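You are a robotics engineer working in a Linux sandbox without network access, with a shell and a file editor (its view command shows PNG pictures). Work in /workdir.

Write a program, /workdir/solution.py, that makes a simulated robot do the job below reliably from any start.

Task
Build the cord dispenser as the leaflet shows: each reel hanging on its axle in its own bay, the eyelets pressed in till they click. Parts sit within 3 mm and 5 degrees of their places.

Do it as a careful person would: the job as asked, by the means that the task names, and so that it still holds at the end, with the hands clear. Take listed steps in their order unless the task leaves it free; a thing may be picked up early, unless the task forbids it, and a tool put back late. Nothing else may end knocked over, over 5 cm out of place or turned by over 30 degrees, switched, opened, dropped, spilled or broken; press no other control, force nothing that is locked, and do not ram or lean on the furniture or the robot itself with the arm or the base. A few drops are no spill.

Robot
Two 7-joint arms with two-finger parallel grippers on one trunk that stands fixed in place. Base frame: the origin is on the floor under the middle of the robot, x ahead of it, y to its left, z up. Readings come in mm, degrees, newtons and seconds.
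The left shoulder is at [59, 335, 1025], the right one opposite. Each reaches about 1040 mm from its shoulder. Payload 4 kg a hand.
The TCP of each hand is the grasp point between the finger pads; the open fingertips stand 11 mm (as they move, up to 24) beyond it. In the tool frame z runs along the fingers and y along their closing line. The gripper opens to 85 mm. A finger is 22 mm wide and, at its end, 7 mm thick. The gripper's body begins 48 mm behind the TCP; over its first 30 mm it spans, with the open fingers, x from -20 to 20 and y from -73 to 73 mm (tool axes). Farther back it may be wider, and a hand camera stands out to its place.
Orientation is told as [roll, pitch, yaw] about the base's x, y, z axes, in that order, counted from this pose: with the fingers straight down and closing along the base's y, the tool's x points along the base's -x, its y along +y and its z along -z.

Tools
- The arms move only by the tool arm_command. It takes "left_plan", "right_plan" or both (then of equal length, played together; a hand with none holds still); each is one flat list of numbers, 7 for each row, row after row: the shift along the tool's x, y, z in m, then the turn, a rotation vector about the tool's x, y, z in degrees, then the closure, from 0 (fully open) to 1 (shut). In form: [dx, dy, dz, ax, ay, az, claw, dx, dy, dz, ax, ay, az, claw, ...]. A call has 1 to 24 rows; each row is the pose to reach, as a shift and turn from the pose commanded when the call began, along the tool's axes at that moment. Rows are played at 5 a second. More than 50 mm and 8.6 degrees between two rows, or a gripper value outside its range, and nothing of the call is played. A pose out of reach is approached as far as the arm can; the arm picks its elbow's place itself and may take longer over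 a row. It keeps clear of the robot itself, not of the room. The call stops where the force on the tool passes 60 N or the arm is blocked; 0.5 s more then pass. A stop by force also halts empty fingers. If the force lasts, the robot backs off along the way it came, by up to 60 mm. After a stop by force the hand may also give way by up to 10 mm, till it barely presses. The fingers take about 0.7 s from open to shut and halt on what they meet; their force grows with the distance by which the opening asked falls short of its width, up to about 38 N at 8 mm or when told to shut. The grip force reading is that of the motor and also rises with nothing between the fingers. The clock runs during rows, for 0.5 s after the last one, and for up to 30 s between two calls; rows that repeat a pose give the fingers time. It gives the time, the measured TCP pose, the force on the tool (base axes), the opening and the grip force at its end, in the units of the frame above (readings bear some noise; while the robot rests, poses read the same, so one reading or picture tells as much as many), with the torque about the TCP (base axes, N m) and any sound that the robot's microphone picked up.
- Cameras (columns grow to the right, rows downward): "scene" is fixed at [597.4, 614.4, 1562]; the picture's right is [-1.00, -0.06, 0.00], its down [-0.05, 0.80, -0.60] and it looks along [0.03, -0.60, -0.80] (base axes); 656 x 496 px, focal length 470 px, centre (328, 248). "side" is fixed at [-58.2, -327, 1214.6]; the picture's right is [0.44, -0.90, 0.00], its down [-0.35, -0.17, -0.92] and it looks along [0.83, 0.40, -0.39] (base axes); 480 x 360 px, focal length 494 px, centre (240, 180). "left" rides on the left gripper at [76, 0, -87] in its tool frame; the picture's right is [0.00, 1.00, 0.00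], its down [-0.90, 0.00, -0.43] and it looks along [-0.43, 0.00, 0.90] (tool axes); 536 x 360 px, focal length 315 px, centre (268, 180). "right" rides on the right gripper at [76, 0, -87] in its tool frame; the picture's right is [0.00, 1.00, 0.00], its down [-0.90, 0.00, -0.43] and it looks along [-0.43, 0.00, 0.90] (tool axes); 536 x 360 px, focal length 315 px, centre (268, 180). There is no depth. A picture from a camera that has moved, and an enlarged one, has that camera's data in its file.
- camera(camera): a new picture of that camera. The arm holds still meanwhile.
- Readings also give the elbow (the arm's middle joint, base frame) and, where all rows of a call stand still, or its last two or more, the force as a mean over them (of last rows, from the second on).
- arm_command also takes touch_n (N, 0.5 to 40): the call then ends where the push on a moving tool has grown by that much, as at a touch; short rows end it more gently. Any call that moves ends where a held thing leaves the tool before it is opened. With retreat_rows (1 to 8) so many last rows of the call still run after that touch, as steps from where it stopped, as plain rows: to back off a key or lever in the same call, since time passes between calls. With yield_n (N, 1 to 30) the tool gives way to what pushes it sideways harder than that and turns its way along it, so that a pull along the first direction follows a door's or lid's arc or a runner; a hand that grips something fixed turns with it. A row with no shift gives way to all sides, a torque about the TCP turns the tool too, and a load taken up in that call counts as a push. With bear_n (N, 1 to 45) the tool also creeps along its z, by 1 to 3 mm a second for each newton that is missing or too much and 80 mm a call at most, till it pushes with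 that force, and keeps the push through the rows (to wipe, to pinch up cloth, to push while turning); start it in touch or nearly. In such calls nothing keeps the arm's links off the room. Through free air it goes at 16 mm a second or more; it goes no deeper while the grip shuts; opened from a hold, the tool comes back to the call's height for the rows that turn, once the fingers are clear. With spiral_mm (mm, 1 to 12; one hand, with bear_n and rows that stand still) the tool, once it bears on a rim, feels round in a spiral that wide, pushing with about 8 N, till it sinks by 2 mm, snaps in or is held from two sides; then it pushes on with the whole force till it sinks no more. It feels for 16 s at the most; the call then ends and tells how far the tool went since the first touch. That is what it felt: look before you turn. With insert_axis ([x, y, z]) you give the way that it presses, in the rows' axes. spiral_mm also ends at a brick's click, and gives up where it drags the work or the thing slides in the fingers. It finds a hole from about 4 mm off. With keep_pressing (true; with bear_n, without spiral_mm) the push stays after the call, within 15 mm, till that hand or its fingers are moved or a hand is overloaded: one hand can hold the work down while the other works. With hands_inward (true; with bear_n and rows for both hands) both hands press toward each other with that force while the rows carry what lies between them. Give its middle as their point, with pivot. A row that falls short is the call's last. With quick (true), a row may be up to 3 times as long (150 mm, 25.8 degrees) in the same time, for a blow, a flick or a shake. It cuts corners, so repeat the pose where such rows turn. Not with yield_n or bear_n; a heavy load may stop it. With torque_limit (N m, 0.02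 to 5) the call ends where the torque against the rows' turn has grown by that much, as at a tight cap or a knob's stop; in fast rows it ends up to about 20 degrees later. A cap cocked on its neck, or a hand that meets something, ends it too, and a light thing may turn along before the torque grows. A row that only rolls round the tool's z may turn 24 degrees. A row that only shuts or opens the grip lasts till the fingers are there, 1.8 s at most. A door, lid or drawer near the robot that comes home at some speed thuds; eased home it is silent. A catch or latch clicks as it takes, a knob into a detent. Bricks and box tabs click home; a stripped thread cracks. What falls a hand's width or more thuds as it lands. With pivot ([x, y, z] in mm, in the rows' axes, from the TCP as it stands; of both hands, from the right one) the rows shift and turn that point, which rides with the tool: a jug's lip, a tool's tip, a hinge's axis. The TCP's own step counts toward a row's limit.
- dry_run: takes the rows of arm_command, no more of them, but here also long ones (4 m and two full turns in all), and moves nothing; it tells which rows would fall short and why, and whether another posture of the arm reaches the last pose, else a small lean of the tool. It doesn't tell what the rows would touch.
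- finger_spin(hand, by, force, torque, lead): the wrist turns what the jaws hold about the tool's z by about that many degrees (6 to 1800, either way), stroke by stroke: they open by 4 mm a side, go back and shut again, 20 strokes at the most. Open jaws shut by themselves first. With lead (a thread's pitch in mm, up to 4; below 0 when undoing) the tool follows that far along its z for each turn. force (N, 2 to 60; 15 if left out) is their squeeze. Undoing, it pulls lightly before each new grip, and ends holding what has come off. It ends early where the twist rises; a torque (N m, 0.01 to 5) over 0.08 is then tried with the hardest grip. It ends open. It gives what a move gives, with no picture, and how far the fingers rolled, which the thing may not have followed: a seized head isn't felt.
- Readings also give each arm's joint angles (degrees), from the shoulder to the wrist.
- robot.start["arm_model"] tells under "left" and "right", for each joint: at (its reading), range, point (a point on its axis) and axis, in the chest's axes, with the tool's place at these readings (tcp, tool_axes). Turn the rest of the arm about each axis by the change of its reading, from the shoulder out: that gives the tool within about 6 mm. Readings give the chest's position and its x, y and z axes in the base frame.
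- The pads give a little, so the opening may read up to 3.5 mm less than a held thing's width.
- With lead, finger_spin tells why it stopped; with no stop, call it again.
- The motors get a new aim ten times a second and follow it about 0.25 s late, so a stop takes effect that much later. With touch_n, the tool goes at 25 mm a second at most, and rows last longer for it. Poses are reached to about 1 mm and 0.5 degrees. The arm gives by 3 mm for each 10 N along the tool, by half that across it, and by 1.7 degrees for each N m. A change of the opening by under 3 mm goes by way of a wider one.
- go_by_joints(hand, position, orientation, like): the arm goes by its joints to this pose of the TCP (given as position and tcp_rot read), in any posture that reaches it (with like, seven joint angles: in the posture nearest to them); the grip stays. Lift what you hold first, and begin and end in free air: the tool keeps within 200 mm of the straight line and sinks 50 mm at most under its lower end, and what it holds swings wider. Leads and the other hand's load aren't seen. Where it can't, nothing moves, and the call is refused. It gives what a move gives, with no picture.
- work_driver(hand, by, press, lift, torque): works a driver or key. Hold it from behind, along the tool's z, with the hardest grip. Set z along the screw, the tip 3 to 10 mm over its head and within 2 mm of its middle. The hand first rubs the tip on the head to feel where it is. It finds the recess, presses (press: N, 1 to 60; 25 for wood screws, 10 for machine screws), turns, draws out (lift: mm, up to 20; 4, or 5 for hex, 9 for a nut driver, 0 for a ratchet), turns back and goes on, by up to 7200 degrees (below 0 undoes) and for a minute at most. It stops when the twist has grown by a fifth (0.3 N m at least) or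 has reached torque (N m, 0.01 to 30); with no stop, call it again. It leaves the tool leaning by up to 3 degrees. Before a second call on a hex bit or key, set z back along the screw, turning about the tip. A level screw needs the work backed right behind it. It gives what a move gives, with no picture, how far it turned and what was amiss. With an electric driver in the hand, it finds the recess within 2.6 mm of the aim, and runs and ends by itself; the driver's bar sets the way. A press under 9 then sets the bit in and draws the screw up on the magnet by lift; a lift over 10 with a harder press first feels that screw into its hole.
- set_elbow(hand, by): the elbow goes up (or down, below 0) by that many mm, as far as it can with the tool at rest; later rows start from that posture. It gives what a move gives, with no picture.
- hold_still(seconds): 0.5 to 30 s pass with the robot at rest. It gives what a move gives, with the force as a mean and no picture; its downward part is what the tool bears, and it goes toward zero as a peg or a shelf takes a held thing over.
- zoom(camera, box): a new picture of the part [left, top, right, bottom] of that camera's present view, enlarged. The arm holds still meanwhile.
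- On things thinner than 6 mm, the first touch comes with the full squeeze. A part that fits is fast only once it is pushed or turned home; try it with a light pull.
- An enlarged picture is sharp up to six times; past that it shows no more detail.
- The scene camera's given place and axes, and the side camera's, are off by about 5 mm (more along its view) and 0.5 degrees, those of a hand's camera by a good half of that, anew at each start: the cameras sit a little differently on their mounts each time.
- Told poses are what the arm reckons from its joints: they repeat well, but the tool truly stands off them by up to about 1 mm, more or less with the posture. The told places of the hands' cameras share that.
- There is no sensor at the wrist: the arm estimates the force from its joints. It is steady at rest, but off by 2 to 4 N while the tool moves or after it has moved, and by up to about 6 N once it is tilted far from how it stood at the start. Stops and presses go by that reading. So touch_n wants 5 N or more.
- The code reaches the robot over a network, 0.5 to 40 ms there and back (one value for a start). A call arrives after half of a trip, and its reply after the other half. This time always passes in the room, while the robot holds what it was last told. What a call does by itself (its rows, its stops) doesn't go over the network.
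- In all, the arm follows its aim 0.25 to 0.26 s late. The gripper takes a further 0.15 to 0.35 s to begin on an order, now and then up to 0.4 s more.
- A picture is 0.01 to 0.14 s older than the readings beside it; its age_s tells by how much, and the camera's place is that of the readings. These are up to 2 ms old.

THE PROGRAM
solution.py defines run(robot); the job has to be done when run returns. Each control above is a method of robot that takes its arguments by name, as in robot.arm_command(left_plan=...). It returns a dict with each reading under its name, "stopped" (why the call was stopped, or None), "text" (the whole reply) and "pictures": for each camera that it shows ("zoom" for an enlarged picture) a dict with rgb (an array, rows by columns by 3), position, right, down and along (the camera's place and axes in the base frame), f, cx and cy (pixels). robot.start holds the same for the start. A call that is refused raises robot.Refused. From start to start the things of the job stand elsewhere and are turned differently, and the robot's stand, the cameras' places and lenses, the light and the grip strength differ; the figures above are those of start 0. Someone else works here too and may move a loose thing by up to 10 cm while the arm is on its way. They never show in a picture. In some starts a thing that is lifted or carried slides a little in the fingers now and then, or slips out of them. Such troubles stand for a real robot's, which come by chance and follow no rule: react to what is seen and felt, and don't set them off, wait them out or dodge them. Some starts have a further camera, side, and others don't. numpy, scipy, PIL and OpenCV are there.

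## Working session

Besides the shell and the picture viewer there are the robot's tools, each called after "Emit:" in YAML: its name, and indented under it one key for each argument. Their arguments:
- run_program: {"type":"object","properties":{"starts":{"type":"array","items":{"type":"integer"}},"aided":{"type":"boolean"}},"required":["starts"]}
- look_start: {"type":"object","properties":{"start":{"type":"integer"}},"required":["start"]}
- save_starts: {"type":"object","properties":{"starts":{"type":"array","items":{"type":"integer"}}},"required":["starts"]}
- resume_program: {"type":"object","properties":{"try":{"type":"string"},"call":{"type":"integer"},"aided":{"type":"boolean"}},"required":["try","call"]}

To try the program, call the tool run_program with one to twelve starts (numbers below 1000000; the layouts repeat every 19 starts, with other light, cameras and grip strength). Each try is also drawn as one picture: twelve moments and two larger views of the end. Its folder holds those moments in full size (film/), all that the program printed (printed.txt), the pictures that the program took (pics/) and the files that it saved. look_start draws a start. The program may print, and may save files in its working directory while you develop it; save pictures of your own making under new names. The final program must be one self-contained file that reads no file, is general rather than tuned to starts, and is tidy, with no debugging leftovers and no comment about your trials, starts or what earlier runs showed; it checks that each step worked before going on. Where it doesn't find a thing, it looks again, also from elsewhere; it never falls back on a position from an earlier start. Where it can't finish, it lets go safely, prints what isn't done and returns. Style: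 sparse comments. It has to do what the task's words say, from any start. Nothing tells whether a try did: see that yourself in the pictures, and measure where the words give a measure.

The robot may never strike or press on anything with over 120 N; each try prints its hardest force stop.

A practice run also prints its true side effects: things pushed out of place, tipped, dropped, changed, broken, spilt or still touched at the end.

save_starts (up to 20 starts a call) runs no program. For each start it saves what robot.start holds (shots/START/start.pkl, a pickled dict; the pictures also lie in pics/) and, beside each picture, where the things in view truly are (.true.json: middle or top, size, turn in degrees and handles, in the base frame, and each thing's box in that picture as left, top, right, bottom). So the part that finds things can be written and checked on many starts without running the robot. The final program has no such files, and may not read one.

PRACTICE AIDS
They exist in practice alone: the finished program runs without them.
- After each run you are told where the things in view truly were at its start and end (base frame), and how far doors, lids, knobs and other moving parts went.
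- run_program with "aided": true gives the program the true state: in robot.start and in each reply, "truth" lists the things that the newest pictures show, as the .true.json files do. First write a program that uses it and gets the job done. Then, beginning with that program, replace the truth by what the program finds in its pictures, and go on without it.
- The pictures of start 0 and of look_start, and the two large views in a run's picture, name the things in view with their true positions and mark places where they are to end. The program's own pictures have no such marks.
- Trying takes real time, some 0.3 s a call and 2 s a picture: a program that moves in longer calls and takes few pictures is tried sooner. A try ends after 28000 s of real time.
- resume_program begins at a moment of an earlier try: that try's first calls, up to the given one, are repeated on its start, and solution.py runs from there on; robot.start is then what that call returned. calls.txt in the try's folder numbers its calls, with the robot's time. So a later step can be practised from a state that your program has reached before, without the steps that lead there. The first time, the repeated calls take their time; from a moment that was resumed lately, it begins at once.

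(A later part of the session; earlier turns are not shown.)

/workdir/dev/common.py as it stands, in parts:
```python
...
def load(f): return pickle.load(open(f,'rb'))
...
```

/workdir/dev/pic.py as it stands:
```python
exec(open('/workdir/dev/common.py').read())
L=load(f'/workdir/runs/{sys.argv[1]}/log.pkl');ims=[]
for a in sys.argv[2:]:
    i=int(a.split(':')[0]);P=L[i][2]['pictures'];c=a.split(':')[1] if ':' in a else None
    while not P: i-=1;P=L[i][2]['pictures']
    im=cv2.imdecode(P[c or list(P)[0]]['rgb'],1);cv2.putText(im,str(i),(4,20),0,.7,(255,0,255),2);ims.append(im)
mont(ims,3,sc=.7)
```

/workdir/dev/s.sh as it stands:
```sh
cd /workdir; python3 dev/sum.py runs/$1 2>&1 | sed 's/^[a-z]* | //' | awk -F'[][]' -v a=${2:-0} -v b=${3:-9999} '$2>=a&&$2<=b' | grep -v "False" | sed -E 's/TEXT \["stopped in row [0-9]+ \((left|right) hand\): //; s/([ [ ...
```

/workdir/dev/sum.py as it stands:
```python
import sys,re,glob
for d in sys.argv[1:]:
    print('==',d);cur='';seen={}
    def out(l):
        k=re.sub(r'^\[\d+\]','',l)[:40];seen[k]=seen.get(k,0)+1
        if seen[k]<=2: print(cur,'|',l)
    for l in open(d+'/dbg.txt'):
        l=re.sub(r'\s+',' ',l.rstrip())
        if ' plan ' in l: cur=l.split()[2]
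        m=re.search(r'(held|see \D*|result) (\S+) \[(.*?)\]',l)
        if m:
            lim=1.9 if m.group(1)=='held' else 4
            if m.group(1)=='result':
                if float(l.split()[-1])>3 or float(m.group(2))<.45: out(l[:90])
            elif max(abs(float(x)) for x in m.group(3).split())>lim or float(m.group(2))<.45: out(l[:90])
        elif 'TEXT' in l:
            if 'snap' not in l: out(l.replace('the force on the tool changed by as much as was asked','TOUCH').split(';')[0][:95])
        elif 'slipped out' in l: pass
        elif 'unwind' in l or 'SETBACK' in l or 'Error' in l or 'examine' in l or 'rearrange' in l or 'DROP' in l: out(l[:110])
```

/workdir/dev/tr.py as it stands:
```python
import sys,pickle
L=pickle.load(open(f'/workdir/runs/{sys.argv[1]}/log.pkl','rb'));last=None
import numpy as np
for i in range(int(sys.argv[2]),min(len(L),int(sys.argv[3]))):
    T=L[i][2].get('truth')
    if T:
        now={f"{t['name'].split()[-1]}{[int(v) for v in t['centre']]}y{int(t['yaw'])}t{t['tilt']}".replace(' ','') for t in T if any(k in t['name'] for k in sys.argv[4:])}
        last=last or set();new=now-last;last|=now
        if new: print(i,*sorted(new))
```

```bash
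cd /workdir && timeout 100 python3 dev/tr.py 015_start20 600 690 base guide tie "yellow" 2>&1 | tail -30; python3 - <<'E' 2>&1 | tail -30
import pickle,numpy as np
L=pickle.load(open('/workdir/runs/015_start20/log.pkl','rb'))
for i in range(668,684):
    n,k,o=L[i]
    print(i,n,o['right_position'],o['right_tcp_rot'],o['right_contact_force'],o.get('stopped'), len(k.get('right_plan',[]))//7)
E
timeout 100 python3 dev/pic.py 015_start20 661 676 679 682 2>&1 | tail -3
```

```text
600 base[798,37,750]y-84t0 rail[686,-44,755]y-78t91 rail[842,42,783]y-84t0 reel[764,-175,789]y-177t90
601 reel[764,-174,788]y-177t90
602 reel[764,-175,775]y-177t90
611 reel[764,-175,775]y-175t90
615 rail[686,-44,755]y-78t90
619 reel[764,-175,789]y-176t90
620 reel[764,-174,831]y-176t90
621 reel[763,-122,771]y-144t79
647 reel[763,-123,786]y-144t79
648 reel[763,-123,809]y-144t79
649 reel[764,-175,814]y-178t90
650 reel[764,-175,800]y-178t90
651 reel[764,-174,800]y-178t90
652 reel[764,-175,788]y-177t90
654 reel[764,-174,775]y-177t90
671 reel[765,-174,789]y-176t90
672 reel[765,-174,838]y-177t90
673 reel[763,-127,837]y-180t90
674 reel[763,-127,867]y-180t90
675 reel[758,36,868]y172t90
677 reel[757,36,882]y172t90
678 reel[671,23,945]y144t101
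679 reel[671,24,945]y144t101
681 reel[719,16,960]y28t90
682 reel[719,16,961]y28t90
683 reel[760,-158,954]y152t96
684 reel[765,-174,954]y-177t90
685 reel[764,-174,801]y-177t90
687 reel[765,-175,788]y-177t90
688 reel[765,-174,789]y-177t90
668 arm_command [754.0, -174.5, 816.7] [0.0, -25.0, 3.2] [0.4, 1.2, -0.8] None 4
669 arm_command [754.0, -174.2, 813.8] [-0.1, -25.0, 3.2] [0.7, 1.5, -1.0] None 1
670 arm_command [754.0, -174.3, 814.0] [0.0, -25.0, 3.2] [0.9, 1.4, -0.9] None 3
671 arm_command [754.6, -174.0, 828.1] [0.0, -24.9, 3.2] [1.3, 1.2, -0.3] None 3
672 arm_command [754.7, -174.2, 876.4] [0.0, -25.0, 3.2] [-0.1, 0.9, -2.8] None 5
673 arm_command [752.4, -126.6, 875.8] [0.1, -25.0, 0.4] [1.3, -0.3, -1.1] None 5
674 arm_command [752.5, -127.1, 905.9] [0.1, -25.1, 0.4] [2.0, 0.2, -1.4] None 4
675 arm_command [747.3, 37.5, 906.1] [0.1, -25.3, -8.3] [1.2, 0.6, -1.6] None 11
Traceback (most recent call last):
  File "<stdin>", line 5, in <module>
KeyError: 'right_position'
```

View /workdir/pics/a.png

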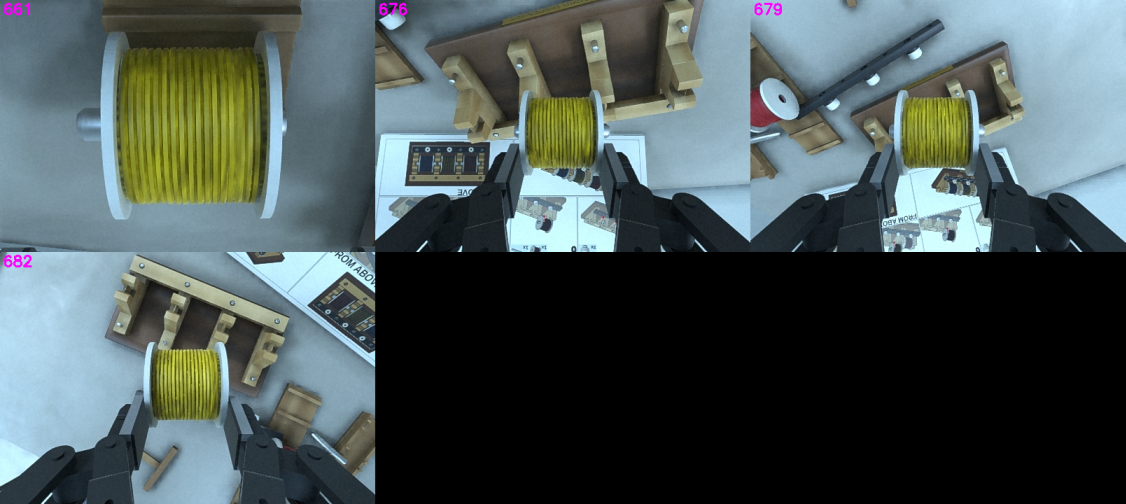

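```bash
cd /workdir && timeout 100 python3 dev/tr.py 015_start20 200 600 base guide 2>&1 | tail -12; grep -n "TEXT" runs/015_start20/dbg.txt | cut -c1-170 | head -40
```

```text
200 base[757,37,750]y-98t0 rail[713,43,785]y-98t0
231 rail[712,43,785]y-98t0
258 rail[713,44,785]y-98t0
520 rail[713,46,786]y-98t0
521 base[781,34,750]y-88t0 rail[737,33,785]y-88t0
522 base[782,34,750]y-88t0 rail[738,33,785]y-88t0
524 rail[738,32,785]y-88t0
584 base[797,37,750]y-84t0 rail[753,33,785]y-84t0
585 rail[753,33,785]y-84t1
587 base[798,37,750]y-84t0 rail[755,32,831]y-84t1
588 rail[686,-44,755]y-78t91
75:[99] TEXT ['stopped in row 1 (left hand): the held thing left the tool; the commanded pose is now the measured one']
94:[124] TEXT ["stopped in row 9 (left hand): the force on the tool changed by as much as was asked; the commanded pose now lies on the row's line, as far along as the to
149:[205] TEXT ['heard: snap']
165:[232] TEXT ['heard: snap']
180:[256] TEXT ['heard: snap']
318:[521] TEXT ['stopped in row 1 (right hand): the held thing left the tool; the commanded pose is now the measured one']
319:[522] TEXT ["stopped in row 3 (right hand): the force on the tool changed by as much as was asked; the commanded pose now lies on the row's line, as far along as the 
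320:[523] TEXT ["stopped in row 4 (right hand): the force on the tool changed by as much as was asked; the commanded pose now lies on the row's line, as far along as the 
321:[524] TEXT ['stopped in row 4 (right hand): the held thing left the tool; the commanded pose is now the measured one']
351:[585] TEXT ["stopped in row 3 (right hand): the force on the tool changed by as much as was asked; the commanded pose now lies on the row's line, as far along as the 
352:[586] TEXT ["stopped in row 4 (right hand): the force on the tool changed by as much as was asked; the commanded pose now lies on the row's line, as far along as the 
355:[588] TEXT ['stopped in row 8 (right hand): the held thing left the tool; the commanded pose is now the measured one']
397:[681] TEXT ['heard: thud']
431:[751] TEXT ['heard: thud']
```

```bash
cd /workdir && awk -F'[][]' '$2>=490 && $2<=592' runs/015_start20/dbg.txt | grep -v "  off \|trials" | cut -c1-130; timeout 100 python3 dev/tr.py 015_start20 495 590 axle "red" 2>&1 | tail -40
```

```text
[491]   squeeze 62.9
[495]   gap 46.0 [ 1.9  1.4 -1.1] [-0.37  0.46 -0.23  0.03  0.2  -0.06]
[500] DROP yellow reel [ 763. -125.  866.]
[500] SETBACK something has slipped out of the right hand
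[500] SETBACK the yellow reel has slipped out of the fingers
[503]  candidate 0.41 [ 764.07 -112.65  767.85    0.01    0.11  174.19]
[512]  examine yellow reel 0.74 [ 762.66 -116.83  771.84    1.14   16.31  171.25] True
[518]   tuck -9.0
[521] TEXT ['stopped in row 1 (right hand): the held thing left the tool; the commanded pose is now the measured one']
[522] TEXT ["stopped in row 3 (right hand): the force on the tool changed by as much as was asked; the commanded pose now lies on 
[523] TEXT ["stopped in row 4 (right hand): the force on the tool changed by as much as was asked; the commanded pose now lies on 
[524] TEXT ['stopped in row 4 (right hand): the held thing left the tool; the commanded pose is now the measured one']
[525]  plan yellow reel None inf None
[525]  rearrange yellow reel right 15.26 [ 764.08 -174.15  776.     -0.      0.   -176.93] [28.83 -4.06  0.  ] [39.94  2.14 -0.  ]
[529]   see yellow reel 0.77 [-2.72  4.02 -0.45 -0.16 -0.    2.28] [ 764.79 -121.2   772.16] 0.89
[531]   see yellow reel 0.82 [ 0.2   0.02 -0.21 -0.06  0.   -0.03] [ 764.58 -121.24  771.96] 0.9
[533]   gap 54.1 [ 0.1  2.3 -0.8] [ 0.03 -0.32  0.19  0.01  0.14 -0.05]
[536]   carried 82.55
[538]   held 0.78 [-0.01  0.42 -0.48  0.08  0.    0.02] gap 54.1
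[544]  plan yellow reel right 2.26 (array([ 764.08, -174.15,  776.  ]), array([  1.34, -24.96,   0.  ]), array([591.25,  44.02, 12
[549]   see yellow reel 0.72 [-1.54 -0.3  -0.28  0.01  0.   -0.11] [ 762.56 -174.53  775.72] 0.87
[554]   squeeze 62.9
[558]   gap 46.0 [ 0.4 -0.2 -1.2] [-1.04 -0.67  0.2   0.14  0.1   0.32]
[563] DROP yellow reel [ 762. -128.  868.]
[563] SETBACK something has slipped out of the right hand
[563] SETBACK the yellow reel has slipped out of the fingers
[566]  candidate 0.5 [ 759.32 -116.69  775.64   -0.08   -0.01    6.62]
[575]  examine yellow reel 0.76 [ 762.76 -118.53  771.79  -10.73   -0.07    0.73] True
[581]   tuck 24.0
[585] TEXT ["stopped in row 3 (right hand): the force on the tool changed by as much as was asked; the commanded pose now lies on 
[586] TEXT ["stopped in row 4 (right hand): the force on the tool changed by as much as was asked; the commanded pose now lies on 
[587]  plan yellow reel None inf None
[587]  rearrange yellow reel right 15.87 [ 764.08 -174.15  776.     -0.      0.   -176.93] [29.26  0.37 -0.  ] [39.94  2.14 -0.  ]
[588] TEXT ['stopped in row 8 (right hand): the held thing left the tool; the commanded pose is now the measured one']
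[588] SETBACK something has slipped out of the right hand
[588]  plan yellow reel None inf None
[588]  rearrange yellow reel right 15.87 [ 764.08 -174.15  776.     -0.      0.   -176.93] [29.26  0.37 -0.  ] [39.94  2.14 -0.  ]
[591]   see yellow reel 0.81 [ 0.84  1.49 -0.08 -0.06 -0.    1.92] [ 761.94 -120.02  772.  ] 0.8
495 axle[682,-236,755]y-29t69 axle[727,-242,755]y169t70 axle[765,-171,775]y-177t90 reel[680,-175,776]y-177t90
496 axle[765,-171,789]y-178t90
497 axle[765,-171,836]y-177t90
498 axle[763,-125,836]y-171t90
499 axle[763,-112,769]y-149t81
521 axle[766,-115,769]y-149t81
523 axle[766,-115,769]y-150t81
534 axle[766,-115,783]y-130t79
535 axle[766,-114,806]y-131t79
536 axle[763,-166,812]y-179t90
537 axle[764,-166,799]y-178t90
539 axle[764,-167,787]y-178t90
540 axle[764,-166,787]y-178t90
541 axle[763,-167,787]y-178t90
542 axle[763,-166,774]y-175t90
543 axle[763,-167,774]y-177t90
554 axle[763,-175,774]y-177t90
558 axle[762,-174,774]y-177t90
559 axle[763,-174,788]y-177t90
560 axle[763,-174,830]y-177t90
561 axle[761,-127,830]y180t90
562 axle[763,-112,770]y-129t81
584 axle[762,-113,769]y-128t81
586 axle[762,-113,769]y-129t81
588 reel[676,-175,776]y-150t90
```

```bash
cd /workdir && grep -n "DROP eyelet" runs/015_start24/dbg.txt | cut -c1-80; sh dev/s.sh 015_start24 | grep -n -A14 "DROP eyelet" | tail -32; cat src/40_search.py
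```

```text
143:[196] DROP eyelet [659. 152. 786.]
3:[196] DROP eyelet [659 152 786]
4-[209] examine eyelet 0.55 [ 688 167 751 38 -175 0. ] True
5-[235] rearrange eyelet left 32 [646 165 749 -75 58 58] [-34 -28 0. ] [ 45 -11 0
6-[243] TEXT ['stopped in row 3 (left hand): the held thing left the tool
7-[256] examine eyelet 0.5 [ 683 156 751 104 -146 0. ] True
8-[256] rearrange eyelet right 33 [646 165 749 -61 -80 -80] [ 8.7 -44 0. ] [ 45 -11 
9-[265] ! the eyelet was not between the fingers
10-[278] examine eyelet 0.52 [692 161 751 177 -31 0. ] True
11-[278] rearrange eyelet right 33 [646 165 749 -61 -80 -80] [ -4.12 -44 0. ] [ 45 -11
12-[286] TEXT ['stopped in row 3 (right hand): the held thing left the tool
13-[299] examine eyelet 0.49 [ 696 162 751 -178 -24 -0. ] True
14-[299] rearrange eyelet right 33 [646 165 749 -61 -80 -80] [-11 -43 0. ] [ 45 -11
15-[372] ! no eyelet is to be found
16-[427] ! no eyelet is to be found
17-[536] ! FAILED eyelet no eyelet is to be found

# ---------------------------------------------------------------- finding parts anywhere in a picture

TABLE = 740.0
WORK_AREA = np.array([[440, -440], [990, 550]])

# Middle and spread of log(red / green), log(green / blue) and log(green), counted from the table's grey.
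COLOURS = {
    "beech": ((0.17, 0.31, -0.15), (0.10, 0.16, 0.8)),
    "wood": ((0.25, 0.22, -0.7), (0.18, 0.24, 1.3)),
    "black": ((-0.04, -0.06, -1.3), (0.12, 0.13, 0.85)),
    "white": ((-0.02, -0.03, 0.5), (0.10, 0.10, 0.5)),
    "steel": ((-0.02, -0.03, 0.15), (0.10, 0.10, 0.7)),
    "brass": ((0.3, 1.1, -0.4), (0.2, 0.55, 1.0)),
    "red": ((1.1, -0.1, -1.1), (0.55, 0.3, 1.0)),
    "yellow": ((0.14, 1.4, -0.1), (0.17, 0.7, 0.8)),
    "blue": ((-0.48, -0.7, -0.7), (0.33, 0.4, 0.9)),
}


def lies_like(a, b, within):
    """Whether two poses have the same side up and the same height."""
    return abs(a[2, 3] - b[2, 3]) < within and norm([*abs(a[2, :2]) - abs(b[2, :2]), a[2, 2] - b[2, 2]]) < 0.15


class Kind:
    """A sort of part.

    good is the score that shows it to be there, and home its height over the table as it is laid out.
    flat are the turns about its x and y with which it can lie by itself, propped those with which it may lean.
    """

    def __init__(self, name, shape, colour, good, home=0, flat=(), propped=()):
        self.name, self.shape, self.colour, self.good = name, shape, colour, good
        self.axis = {REEL: Y, AXLE: Y, EYELET: Z}.get(shape, 0 * Z)
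        self.telling = np.r_[1, 1, 1, 1 - self.axis]
        self.size = np.ptp(shape.corners, axis=0)
        inner = shape.corners.min(0) + self.size * np.random.default_rng(1).random((600, 3))
        self.inner = inner[shape.distance(inner) < -2][:28]
        self.rests = [shift(z=home)] + [self.resting(angles, 0) for angles in flat]
        self.odd_rests = [self.resting(angles, 0) for angles in propped] + [
            self.resting(angles, height) for angles in {(0, 0), *flat} for height in (12, 22)]

    def resting(self, angles, height):
        return shift(z=height - apply(turn(*angles), self.shape.corners)[:, 2].min()) @ turn(*angles)

    def centred(self, rest):
        return shift(*-apply(rest, self.inner).mean(0)[:2]) @ rest

    def yaws(self, rest):
        """Turns about the vertical that between them cover all the looks of a rest."""
        if abs(rest[2, :3] @ self.axis) > 0.999:
            return [0]
        return np.arange(0, 180 if abs(rest[2, 2]) > 0.999 else 360, np.clip(600 / self.size.max(), 2.5, 15))

    def paint(self, pose, eye):
        """Points that show the part's colour."""
        if self.shape is AXLE:
            return apply(pose, self.inner * (0.5, 1, 0.5))
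        if self.shape is not REEL:
            return apply(pose, self.inner)
        sight = apply(inv(pose), eye)
        away = np.clip(-5 * sight[1] / (norm(sight[::2]) + 1), -16, 16)
        spread = (0.2, 0.6 - abs(away) / 32, 0.2)
        return apply(pose, self.inner * spread + 22 * unit(sight * (1, 0, 1)) + away * Y)

    def plainest(self, pose, table):
        """The most upright of the poses that look the same, set exactly on a rest if it nearly has one."""
        if self.axis.any():
            up = np.roll(self.axis, 1)
            angle = np.arctan2(pose[2, :3] @ np.cross(self.axis, up), pose[2, :3] @ up)
            pose = pose @ turn(*np.degrees(angle) * self.axis)
        if self.shape is TIE_RAIL and pose[2, 2] < 0:
            pose = pose @ shift(z=10) @ turn(y=180)
        nearest = np.abs(pose[2, :3]).argmax()
        tilt = np.cross(pose[:3, nearest] * np.sign(pose[2, nearest]), Z) @ pose[:3, :3]
        if norm(tilt) < 0.12 and norm(np.cross(tilt, self.shape.corners), axis=1).max() < 2:
            pose = pose @ turn(*np.degrees(tilt))
            for rest in self.rests:
                if lies_like(shift(z=table) @ rest, pose, 2.5):
                    pose[2, 3] = table + rest[2, 3]
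        return shift(z=max(0, table - apply(pose, self.shape.corners)[:, 2].min())) @ pose


KINDS = {kind.name: kind for kind in [
    Kind("cheek", CHEEK, "beech", 0.42, 0, [(90, 0)], [(25, 0), (45, 0), (62, 0), (76, 0), (105, 0), (0, 10)]),
    Kind("tie rail", TIE_RAIL, "beech", 0.45, 12, [(0, 0), (0, 90)], [(6, 0), (14, 0), (25, 0), (0, 35)]),
    Kind("guide rail", GUIDE_RAIL, "black", 0.42, 12, [(0, 0), (0, 90), (0, 180)], [(6, 0), (14, 0), (25, 0), (0, 35)]),
    Kind("eyelet", EYELET, "white", 0.42, 13.7, [(0, 0), (90, 0), (180, 0)], [(45, 0), (130, 0)]),
    Kind("axle", AXLE, "steel", 0.38, 21, [(0, 0)], [(12, 0), (25, 0), (45, 0)]),
    *(Kind(colour + " reel", REEL, colour, 0.42, 36, [(0, 0), (90, 0)], [(11, 0), (25, 0), (50, 0), (75, 0)])
      for colour in BAYS)]}


def grid(low, high, step, z):
    return np.stack(np.meshgrid(*(np.arange(a, b, step) for a, b in zip(low, high)), [z]), -1).reshape(-1, 3)


def log_colours(view):
    red, green, blue = np.log(cv2.GaussianBlur(view.rgb.astype(np.float32), (0, 0), 1) + 8).transpose(2, 0, 1)
    return np.dstack([red - green, green - blue, green])


def sample(view, image, points, outside=0.0):
    pixels = view.project(points)
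    index = np.clip(np.rint(pixels), 0, view.size - 1).astype(int)
    return np.where(view.shows(pixels, 0), image[index[..., 1], index[..., 0]], outside)


def colour_cast(view):
    """The tint of the table in a wide view."""
    points = grid(*WORK_AREA, 10, TABLE)
    points = points[view.shows(view.project(points)) & ~view.hidden(points)]
    colours = np.column_stack([sample(view, layer, points) for layer in log_colours(view).transpose(2, 0, 1)])
    tints = colours[colours[:, 2] > np.percentile(colours[:, 2], 30), :2]
    common = tints[np.argmax((norm(tints[:, None] - tints[::7], axis=2) < 0.03).sum(1))]
    return np.median(tints[norm(tints - common, axis=1) < 0.05], 0)


def colour_map(view, colour):
    """For each pixel, how much it looks like the colour, from 0 to 1."""
    if colour not in view.maps:
        colours = log_colours(view) - (*view.cast, 0)
        grey = colours[(norm(colours[..., :2], axis=2) < 0.07) & (colours[..., 2] > 4.3), 2]
        colours[..., 2] -= np.clip(np.median(grey), 4.7, 5.25) if grey.size else 5.0
        middle, spread = COLOURS[colour]
        glare = np.interp(view.rgb.max(2), (220, 255), (0, 0.4))[..., None] * LEVEL
        view.maps[colour] = 1 / (1 + (((colours - middle * (1 - glare)) / spread) ** 2).sum(2) ** 3)
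        if colour == "steel":
            ridge = ndimage.white_tophat(colours[..., 2], int(12 * view.f / (view.pose[2, 3] - TABLE)) + 2)
            view.maps[colour] *= np.clip(ridge / 0.08 - 0.4, 0, 1)
    return view.maps[colour]


def edge_maps(view):
    """For eight directions, how surely an edge across that direction lies near each pixel."""
    if "edges" not in view.maps:
        dx, dy = (cv2.Sobel(view.image, cv2.CV_32F, *order) / 8 for order in ((1, 0), (0, 1)))
        strongest = (dx ** 2 + dy ** 2).argmax(2)[..., None]
        dx, dy = (np.take_along_axis(d, strongest, 2)[..., 0] for d in (dx, dy))
        merit, angle = (dx ** 2 + dy ** 2) / (dx ** 2 + dy ** 2 + 25), np.arctan2(dy, dx)
        view.maps["edges"] = [ndimage.gaussian_filter(ndimage.maximum_filter(
            merit * np.cos(angle - k * np.pi / 8) ** 12, 3), 0.8) for k in range(8)]
    return view.maps["edges"]


def colour_share(views, kind, pose, others=()):
    shares = []
    for view in views:
        points = kind.paint(pose, place(view.pose))
        points = points[view.shows(view.project(points)) & ~view.hidden(points, others)]
        shares += list(sample(view, colour_map(view, kind.colour), points))
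    return np.mean(shares) if shares else 0.0


def guesses(view, kind, rests, table, area):
    """Rough poses at which the part's colour and edges both show, best first."""
    colours, edges, eye = colour_map(view, kind.colour), edge_maps(view), place(view.pose)
    step, found = (2 if kind.size.min() < 19 and kind.size.max() < 70 else 3), []
    for rest, corner in itertools.product(map(kind.centred, rests), grid(*area, 110, table)):
        spots = grid((-55, -55), (55, 55), step, 0)
        home = shift(*corner + (55, 55, 0))
        spots = spots[sample(view, colours, kind.paint(home @ rest, eye)[:3] + spots[:, None]).max(1) > 0.3]
        spots = spots[~view.hidden(apply(home @ rest, kind.inner).mean(0) + spots)]
        for yaw in kind.yaws(rest) if len(spots) else ():
            pose = home @ turn(z=yaw) @ rest
            share = sample(view, colours, kind.paint(pose, eye)[:14] + spots[:, None], 0.5).mean(1)
            likely = np.flatnonzero(share > 0.5)
            if not likely.size:
                continue
            points, tangents, _ = kind.shape.edges(apply(inv(pose), eye))
            every = len(points) // 50 + 1
            ends = [apply(pose, points[::every] + k * tangents[::every]) for k in (0, 1)]
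            along = view.project(ends[1]) - view.project(ends[0])
            bins = np.rint(np.arctan2(along[:, 0], -along[:, 1]) * 8 / np.pi).astype(int) % 8
            score = sum(sample(view, edges[k], ends[0][bins == k] + spots[likely, None], 0.2).sum(1)
                        for k in set(bins)) * share[likely] / len(bins)
            for _ in range(3):
                best = score.argmax()
                found.append((score[best], shift(*spots[likely[best]]) @ pose))
                score = score * (norm(spots[likely] - spots[likely[best]], axis=1) > 14)
    return [pose for score, pose in sorted(found, key=first, reverse=True) if score > 0.15]


def alike(a, b, apart):
    return norm(place(a) - place(b)) < apart and np.abs(np.abs(a[:3, :3].T @ b[:3, :3]) - np.eye(3)).max() < 0.5


def distinct(poses, apart, count):
    kept = []
    for pose in poses:
        near = [other for other in kept if norm(place(pose) - place(other)) < 2.5 * apart]
        if len(kept) < count and len(near) < 4 and not any(alike(pose, other, apart) for other in near):
            kept.append(pose)
    return kept


def freedom_at(pose, across, along, tilt, spin, axis=Z):
    """Spreads across and along an axis, and of turns off it and about it, told in a pose's own axes."""
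    share = (axis @ pose[:3, :3]) ** 2
    return np.r_[across + (along - across) * share, tilt + (spin - tilt) * share]


def match(views, kind, pose, freedom, others=()):
    """Fits a part's edges; the score also counts its colour."""
    pose, score = fit(views, kind.shape, pose, freedom * kind.telling, others, finest=0.5)
    score *= min(1, 1.2 * colour_share(views, kind, pose, others))
    if kind.shape is AXLE:
        score *= np.mean([rod_likeness(view, pose) for view in views])
    return pose, score


def rod_likeness(view, pose, stretch=range(-25, 26, 5)):
    """Tells an axle from other pale strips: it is shaded across its width, and that ends where it should."""
    across = np.linspace(-3, 3, 7)[:, None, None] * unit(np.cross(pose[:3, 1], place(view.pose) - place(pose)))
    lines = np.array([np.median(sample(view, view.image[..., 1], apply(pose, np.outer(ys, Y)) + across), axis=1)
                      for ys in (stretch, range(-44, -35, 2), range(36, 45, 2))])
    inside, *beyond = lines - lines.mean(1, keepdims=True)
    goes_on = np.clip(max(beyond @ inside) / (inside @ inside + 1), 0, 1)
    return (1 - 0.6 * goes_on) * np.clip(np.ptp(inside) / 32, 0.4, 1.1)


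def axle_offset(views, reel, others):
    """How far along a reel's axis an axle stands off its middle; 0 if none is seen to stick out."""
    best = (0.3, 0)
    for side, offset in itertools.product((-1, 1), range(4, 52, 5)):
        guess = reel @ turn(z=90 - 90 * side) @ shift(0, offset, -1.5)
        pose, score = fit(views, AXLE, guess, np.array([0.7, 2.5, 1, 2, 0, 1.5]), others, finest=0.5)
        score *= max(rod_likeness(view, pose, range(25 - offset, 29)) for view in views)
        best = max(best, (score, apply(inv(reel), place(pose))[1]))
        dbg('   off', side * offset, score, apply(inv(reel), place(pose))[1]) if score > .2 else 0
    return best[1]


def on_rack(view, pose):
    """Whether there is wood to be seen beside an axle."""
    points = apply(pose, [[(e * x, y, -15) for x in (12, 16, 20) for y in (-8, 0, 8)] for e in (-1, 1)])
    return sample(view, colour_map(view, "wood"), points).mean(1).max() > 0.3


def label_shows(views, base):
    """Whether the brass label is on the face that this pose of the base takes for the front."""
    points = apply(base, [(-70, y, z) for y in range(-30, 31, 5) for z in range(2, 19, 2)])
    return any(sample(view, colour_map(view, "brass"), points).reshape(13, -1).max(1).mean() > 0.15
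               for view in views if unit(apply(inv(base), place(view.pose)) + 70 * X)[0] < -0.1)


def occupied(kind, pose, others):
    points = apply(pose, kind.inner)
    return any(np.mean(shape.distance(apply(inv(at), points)) < 1) > 0.25
               for shape, at in others if norm(place(at) - place(pose)) < 200)


def candidates(view, kind, rests, table, others, count, area=WORK_AREA):
    """The best guesses at a part that clash with none of the other things."""
    free = (pose for pose in guesses(view, kind, rests, table, area) if not occupied(kind, pose, others))
    return distinct(itertools.islice(free, 400), 9, count)


def in_sight(view, kind, pose, others):
    """How wholly a view shows a part, from 0 to 1."""
    shown = 1 - view.hidden(apply(pose, kind.inner), others).mean()
    framed = view.shows(view.project(apply(pose, kind.shape.skin))).mean()
    return min(1, shown + 0.3 * (kind.shape is not AXLE)) * framed ** 3


def detect(views, kind, rests, table, others=(), count=8):
    """(score, pose) of what looks like the part in all the views that show its place, best first."""
    found = []
    for view in views:
        for guess in candidates(view, kind, rests, table, others, count):
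            freedom = freedom_at(guess, 2, *((3, 3) if rests is kind.odd_rests else (0.5, 0.2)), 2)
            pose, score = match([view], kind, guess, freedom, others)
            score *= in_sight(view, kind, pose, others)
            if kind.shape is AXLE and len(rests) == 1:
                score *= 1.3 if on_rack(view, pose) else 0.5
            if score > kind.good:
                score = np.mean([score] + [match([other], kind, pose, freedom, others)[1] for other in views
                                           if other is not view and in_sight(other, kind, pose, others) > 0.9])
            found.append((score, pose))
    return sorted(found, key=first, reverse=True)
```

```bash
cd /workdir && awk -F'[][]' '$2>=196 && $2<=345' runs/015_start24/dbg.txt | grep -v "  off \|trials\| plan" | cut -c1-110; timeout 100 python3 dev/tr.py 015_start24 196 345 eyelet 2>&1 | tail -22; timeout 100 python3 dev/pic.py 015_start24 209 241 262 311 320 323 2>&1 | tail -3
```

```text
[196] DROP eyelet [659. 152. 786.]
[196] SETBACK something has slipped out of the left hand
[196] SETBACK the eyelet has slipped out of the fingers
[199]  candidate 0.51 [687.9  167.22 750.96 179.96  -0.     0.01]
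[209]  examine eyelet 0.55 [ 688.9   167.44  751.     38.15 -175.91    0.  ] True
[213]   see eyelet 0.79 [ 0.3  -1.   -0.    0.    0.01  0.  ] [630.66 373.58 753.7 ] 0.89
[215]   gap 17.6 [0.3 0.5 1. ] [ 0.64 -0.64  0.21  0.01 -0.19  0.17]
[222]   carried 108.14
[224]   held 0.81 [ 1.13 -0.03 -0.36 -0.05  0.04  0.  ] gap 17.6
[224]   base 0.64 [740.49  28.95 739.78  -0.    -0.23 -14.01]
[227]   held 0.8 [-0.19 -0.    0.21 -0.05  0.02  0.  ] gap 17.6
[227]   base 0.63 [740.23  29.07 739.98  -0.05  -0.24 -14.02]
[230]   held 0.82 [ 0.2  -0.01 -0.2  -0.03  0.03 -0.  ] gap 17.6
[230]   base 0.62 [740.47  29.   739.71   0.08  -0.22 -13.97]
[232] TEXT ['heard: snap']
[232]   down (0, 0) [ 0.41  0.16 -0.39  0.19  0.04 -0.  ] [ 2.1 -2.1  1.7]
[235]  rearrange eyelet left 32.72 [646.56 165.78 749.   -75.73  58.11  58.11] [-34.74 -28.61   0.  ] [ 45.42 
[240]   see eyelet 0.56 [ 0.02  0.13 -0.02  0.    0.02 -0.  ] [688.81 167.35 751.02] 0.81
[242]   gap 16.8 [ 1.7 -1.   1.1] [-0.16  0.09  0.36  0.14 -0.28  0.16]
[243] TEXT ['stopped in row 3 (left hand): the held thing left the tool; the commanded pose is now the measure
[243] SETBACK something has slipped out of the left hand
[243] SETBACK the eyelet has slipped out of the fingers
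[247]  candidate 0.34 [683.84 154.38 748.51   0.04   0.     0.  ]
[256]  examine eyelet 0.5 [ 683.83  156.34  751.    104.72 -146.41    0.  ] True
[256]  rearrange eyelet right 33.25 [646.56 165.78 749.   -61.52 -80.18 -80.18] [  8.7  -44.15   0.  ] [ 45.42
[261]   see eyelet 0.67 [ 0.02 -0.79  0.    0.    0.01 -0.  ] [683.96 155.56 751.  ] 0.44
[263]   gap 0.0 [-1.4 -1.9  3.6] [ 0.24 -0.35  0.44  0.11  0.01  0.11]
[265] SETBACK the eyelet was not between the fingers
[269]  candidate 0.35 [ 692.2   159.66  748.95   42.03 -100.67 -100.59]
[278]  examine eyelet 0.52 [692.43 161.25 751.   177.2  -31.65   0.  ] True
[278]  rearrange eyelet right 33.23 [646.56 165.78 749.   -61.52 -80.18 -80.18] [ -4.12 -44.81   0.  ] [ 45.42
[283]   see eyelet 0.64 [-0.83  0.3  -0.01  0.    0.01  0.  ] [693.29 161.47 751.01] 0.62
[285]   gap 9.7 [-3.1 -0.2  8.1] [ 2.59 -2.24  3.32  0.08  0.51  0.17]
[286] TEXT ['stopped in row 3 (right hand): the held thing left the tool; the commanded pose is now the measur
[286] SETBACK something has slipped out of the right hand
[286] SETBACK the eyelet has slipped out of the fingers
[290]  candidate 0.45 [695.82 162.36 750.96 179.96   0.    -0.01]
[299]  examine eyelet 0.49 [ 696.03  162.45  751.   -178.31  -24.6    -0.  ] True
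[299]  rearrange eyelet right 33.2 [646.56 165.78 749.   -61.52 -80.18 -80.18] [-11.11 -43.61   0.  ] [ 45.42 
[304]   see eyelet 0.59 [-1.12  0.36 -0.01  0.    0.    0.  ] [697.2  162.52 751.01] 0.69
[306]   gap 9.9 [-2.2 -0.5  7.5] [ 1.71 -2.22  4.2   0.17  0.1   0.06]
[309]   carried 98.52
[311]   held 0.75 [-0.4  -0.06 -0.49  0.03  0.02 -0.  ] gap 9.9
[319]  candidate 0.68 [ 644.37  166.3   748.97    0.21 -127.19 -127.17]
[328]  examine eyelet 0.76 [644.92 166.44 749.   -69.07 -69.42 -69.07] False
[336]  candidate 0.33 [ 902.44 -111.37  748.93   89.7    -8.96   -8.96]
[345]  examine eyelet 0.33 [ 901.89 -110.39  752.27   88.29  -85.07   57.58] False
219 eyelet[670,180,811]y-103t0
220 eyelet[684,110,810]y-105t0
221 eyelet[683,111,823]y-105t0
222 eyelet[698,40,822]y-107t0
225 eyelet[697,40,819]y-107t0
228 eyelet[696,40,808]y-107t0
231 eyelet[697,40,806]y-107t0
232 eyelet[697,40,793]y-107t0
234 eyelet[697,40,793]y-106t0
242 eyelet[690,167,750]y-123t178
243 eyelet[684,156,750]y-88t180
263 eyelet[693,161,750]y-103t180
285 eyelet[681,-28,793]y-121t0 eyelet[697,164,750]y-98t179 eyelet[699,40,793]y-107t0
286 eyelet[681,-28,793]y-122t0 eyelet[698,163,750]y-90t180
306 eyelet[681,-27,793]y-122t0 eyelet[699,165,750]y-94t179 eyelet[700,40,793]y-107t0
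307 eyelet[699,163,760]y-94t179 eyelet[700,40,793]y-108t0
308 eyelet[682,-27,793]y-122t0 eyelet[700,163,820]y-94t179
309 eyelet[647,168,817]y-179t91
310 eyelet[647,167,773]y-179t91
312 eyelet[646,168,761]y-179t91
313 eyelet[647,168,749]y-180t91
314 eyelet[646,168,749]y-180t90
```

View /workdir/pics/a.png

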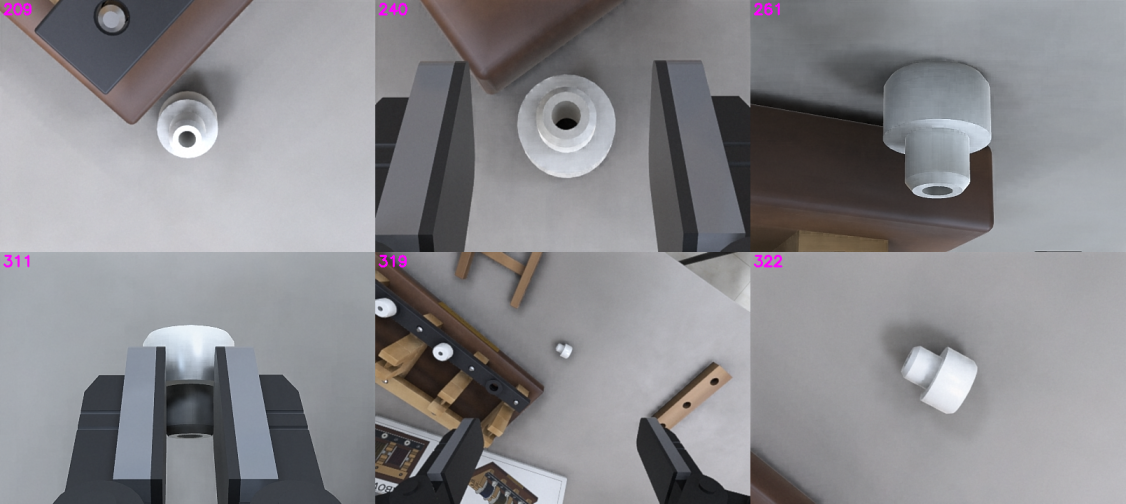

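```bash
cd /workdir && sh dev/s.sh 015_start25 347 520 | tail -40; timeout 100 python3 dev/tr.py 015_start25 347 520 base guide 2>&1 | head -40 | cut -c1-100
```

```text
[347] examine cheek 0.47 [632 157 754 -19 -1.82 166] True
[398] result 0.69 [ 0.31 -1.89 3.09 -0.59 -3.56 -0.14] 5.33
[402] result 0.56 [-0.37 -0.2 3.74 0.07 -1.8 -0.02] 4.28
[414] DROP guide rail [598 9. 778]
[424] examine guide rail 0.59 [ 573 8.21 752 -0. -0. -178] True
[436] DROP guide rail [683 27 808]
[446] examine guide rail 0.57 [ 644 24 753 -127 0.53 127] True
[446] rearrange guide rail left 66 [505 -6.12 760 85 -0.42 157] [ 0. -0. 0.] [ -0.33 -33 0
[451] TOUCH
[452] ! the guide rail cannot be reached by the fingers
[462] examine guide rail 0.56 [ 644 25 753 -127 0.54 127] True
[462] rearrange guide rail right 67 [505 -6.12 760 0.28 57 -0.52] [-0. -0. 0.] [ -0.33 -33
[464] unwind [-38, 18, -28, 79, 8.8, 83, 145] [ 0.07 -0.49 -0.4 0.2 -0.2 0.2 ]
[470] ! the guide rail cannot be reached by the fingers
[479] examine guide rail 0.66 [ 644 24 750 -126 0.85 126] True
[479] rearrange guide rail left 68 [505 -6.12 760 85 -0.42 157] [ 0. -0. 0.] [ -0.33 -33 0
[485] TOUCH
[497] held 0.81 [ 0.29 0.4 -1.93 -0.4 -2.54 -0.26] gap 13
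[503] TEXT ['heard: thud, thud']
347 base[730,27,750]y-92t0 rail[526,-6,759]y-91t0
367 base[730,27,750]y-91t0
411 rail[526,-6,773]y-91t0
412 rail[526,-6,786]y-91t0
413 rail[573,8,759]y-89t0
430 rail[572,8,759]y-89t0
431 rail[573,9,773]y-89t0
432 rail[572,9,785]y-89t0
433 rail[625,17,785]y-90t0
434 rail[625,17,815]y-90t0
435 rail[637,25,751]y-91t90
486 rail[638,25,751]y-91t90
487 rail[639,26,764]y-91t90
488 rail[638,26,788]y-91t90
489 rail[589,9,786]y-121t95
490 rail[589,10,798]y-121t95
491 rail[555,6,793]y-146t96
492 rail[555,6,805]y-146t96
493 rail[532,8,800]y-169t93
494 rail[532,8,812]y-169t93
495 rail[512,-7,829]y89t57
496 rail[511,-8,789]y89t57
498 rail[512,-8,779]y89t55
499 rail[512,-8,779]y90t55
500 rail[511,-8,779]y90t55
501 rail[511,-8,765]y90t55
502 rail[481,-13,746]y129t22
503 rail[372,-206,11]y-6t90
```

```bash
cd /workdir && timeout 100 python3 dev/pic.py 015_start25 398 402 424 446 497 2>&1 | tail -3; sed -n '/^RAILS/,$p;/def rail/,/^$/p' src/20_shapes.py | head -70
```

```text
def rail_shape(bosses):
    shape = Shape(5)
    shape.box((-10.6, 10.6), (-119.6, 119.6), (0.3, 9.7))
    for z in (0.3, 9.7):
        shape.outline(rectangle(10.85, 119.85, z), 0.5)
    shape.spacing = 1.5
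    for y in SLOTS:
        shape.circle(np.array([0, y, 10]), Z, 3.45)
    shape.spacing = 2.5
    for y in bosses:
        shape.drum((0, y, 12), Z, 10.6, 4, 0.6, rims=(1,))
        shape.circle(np.array([0, y, 14]), Z, 5.6)
    return shape

RAILS = TIE_RAIL, GUIDE_RAIL = rail_shape(()), rail_shape(BAYS.values())
RACKS = {
    **dict.fromkeys(RAILS, rack_shape(((-27, 27), (30, 40), (-12, 0)), ((21, 33), (-30, 30), (-12, -6)))),
    EYELET: rack_shape(((-19, 19), (-19, 19), (-13.7, 0))),
    AXLE: rack_shape(((-27, 27), (17, 22.5), (-21, -5)), ((-27, 27), (0, 17), (-21, -15))),
    REEL: rack_shape(((0, 42), (-28, 28), (-36, -28)), ((18, 24), (-28, 28), (-28, -21))),
}
```

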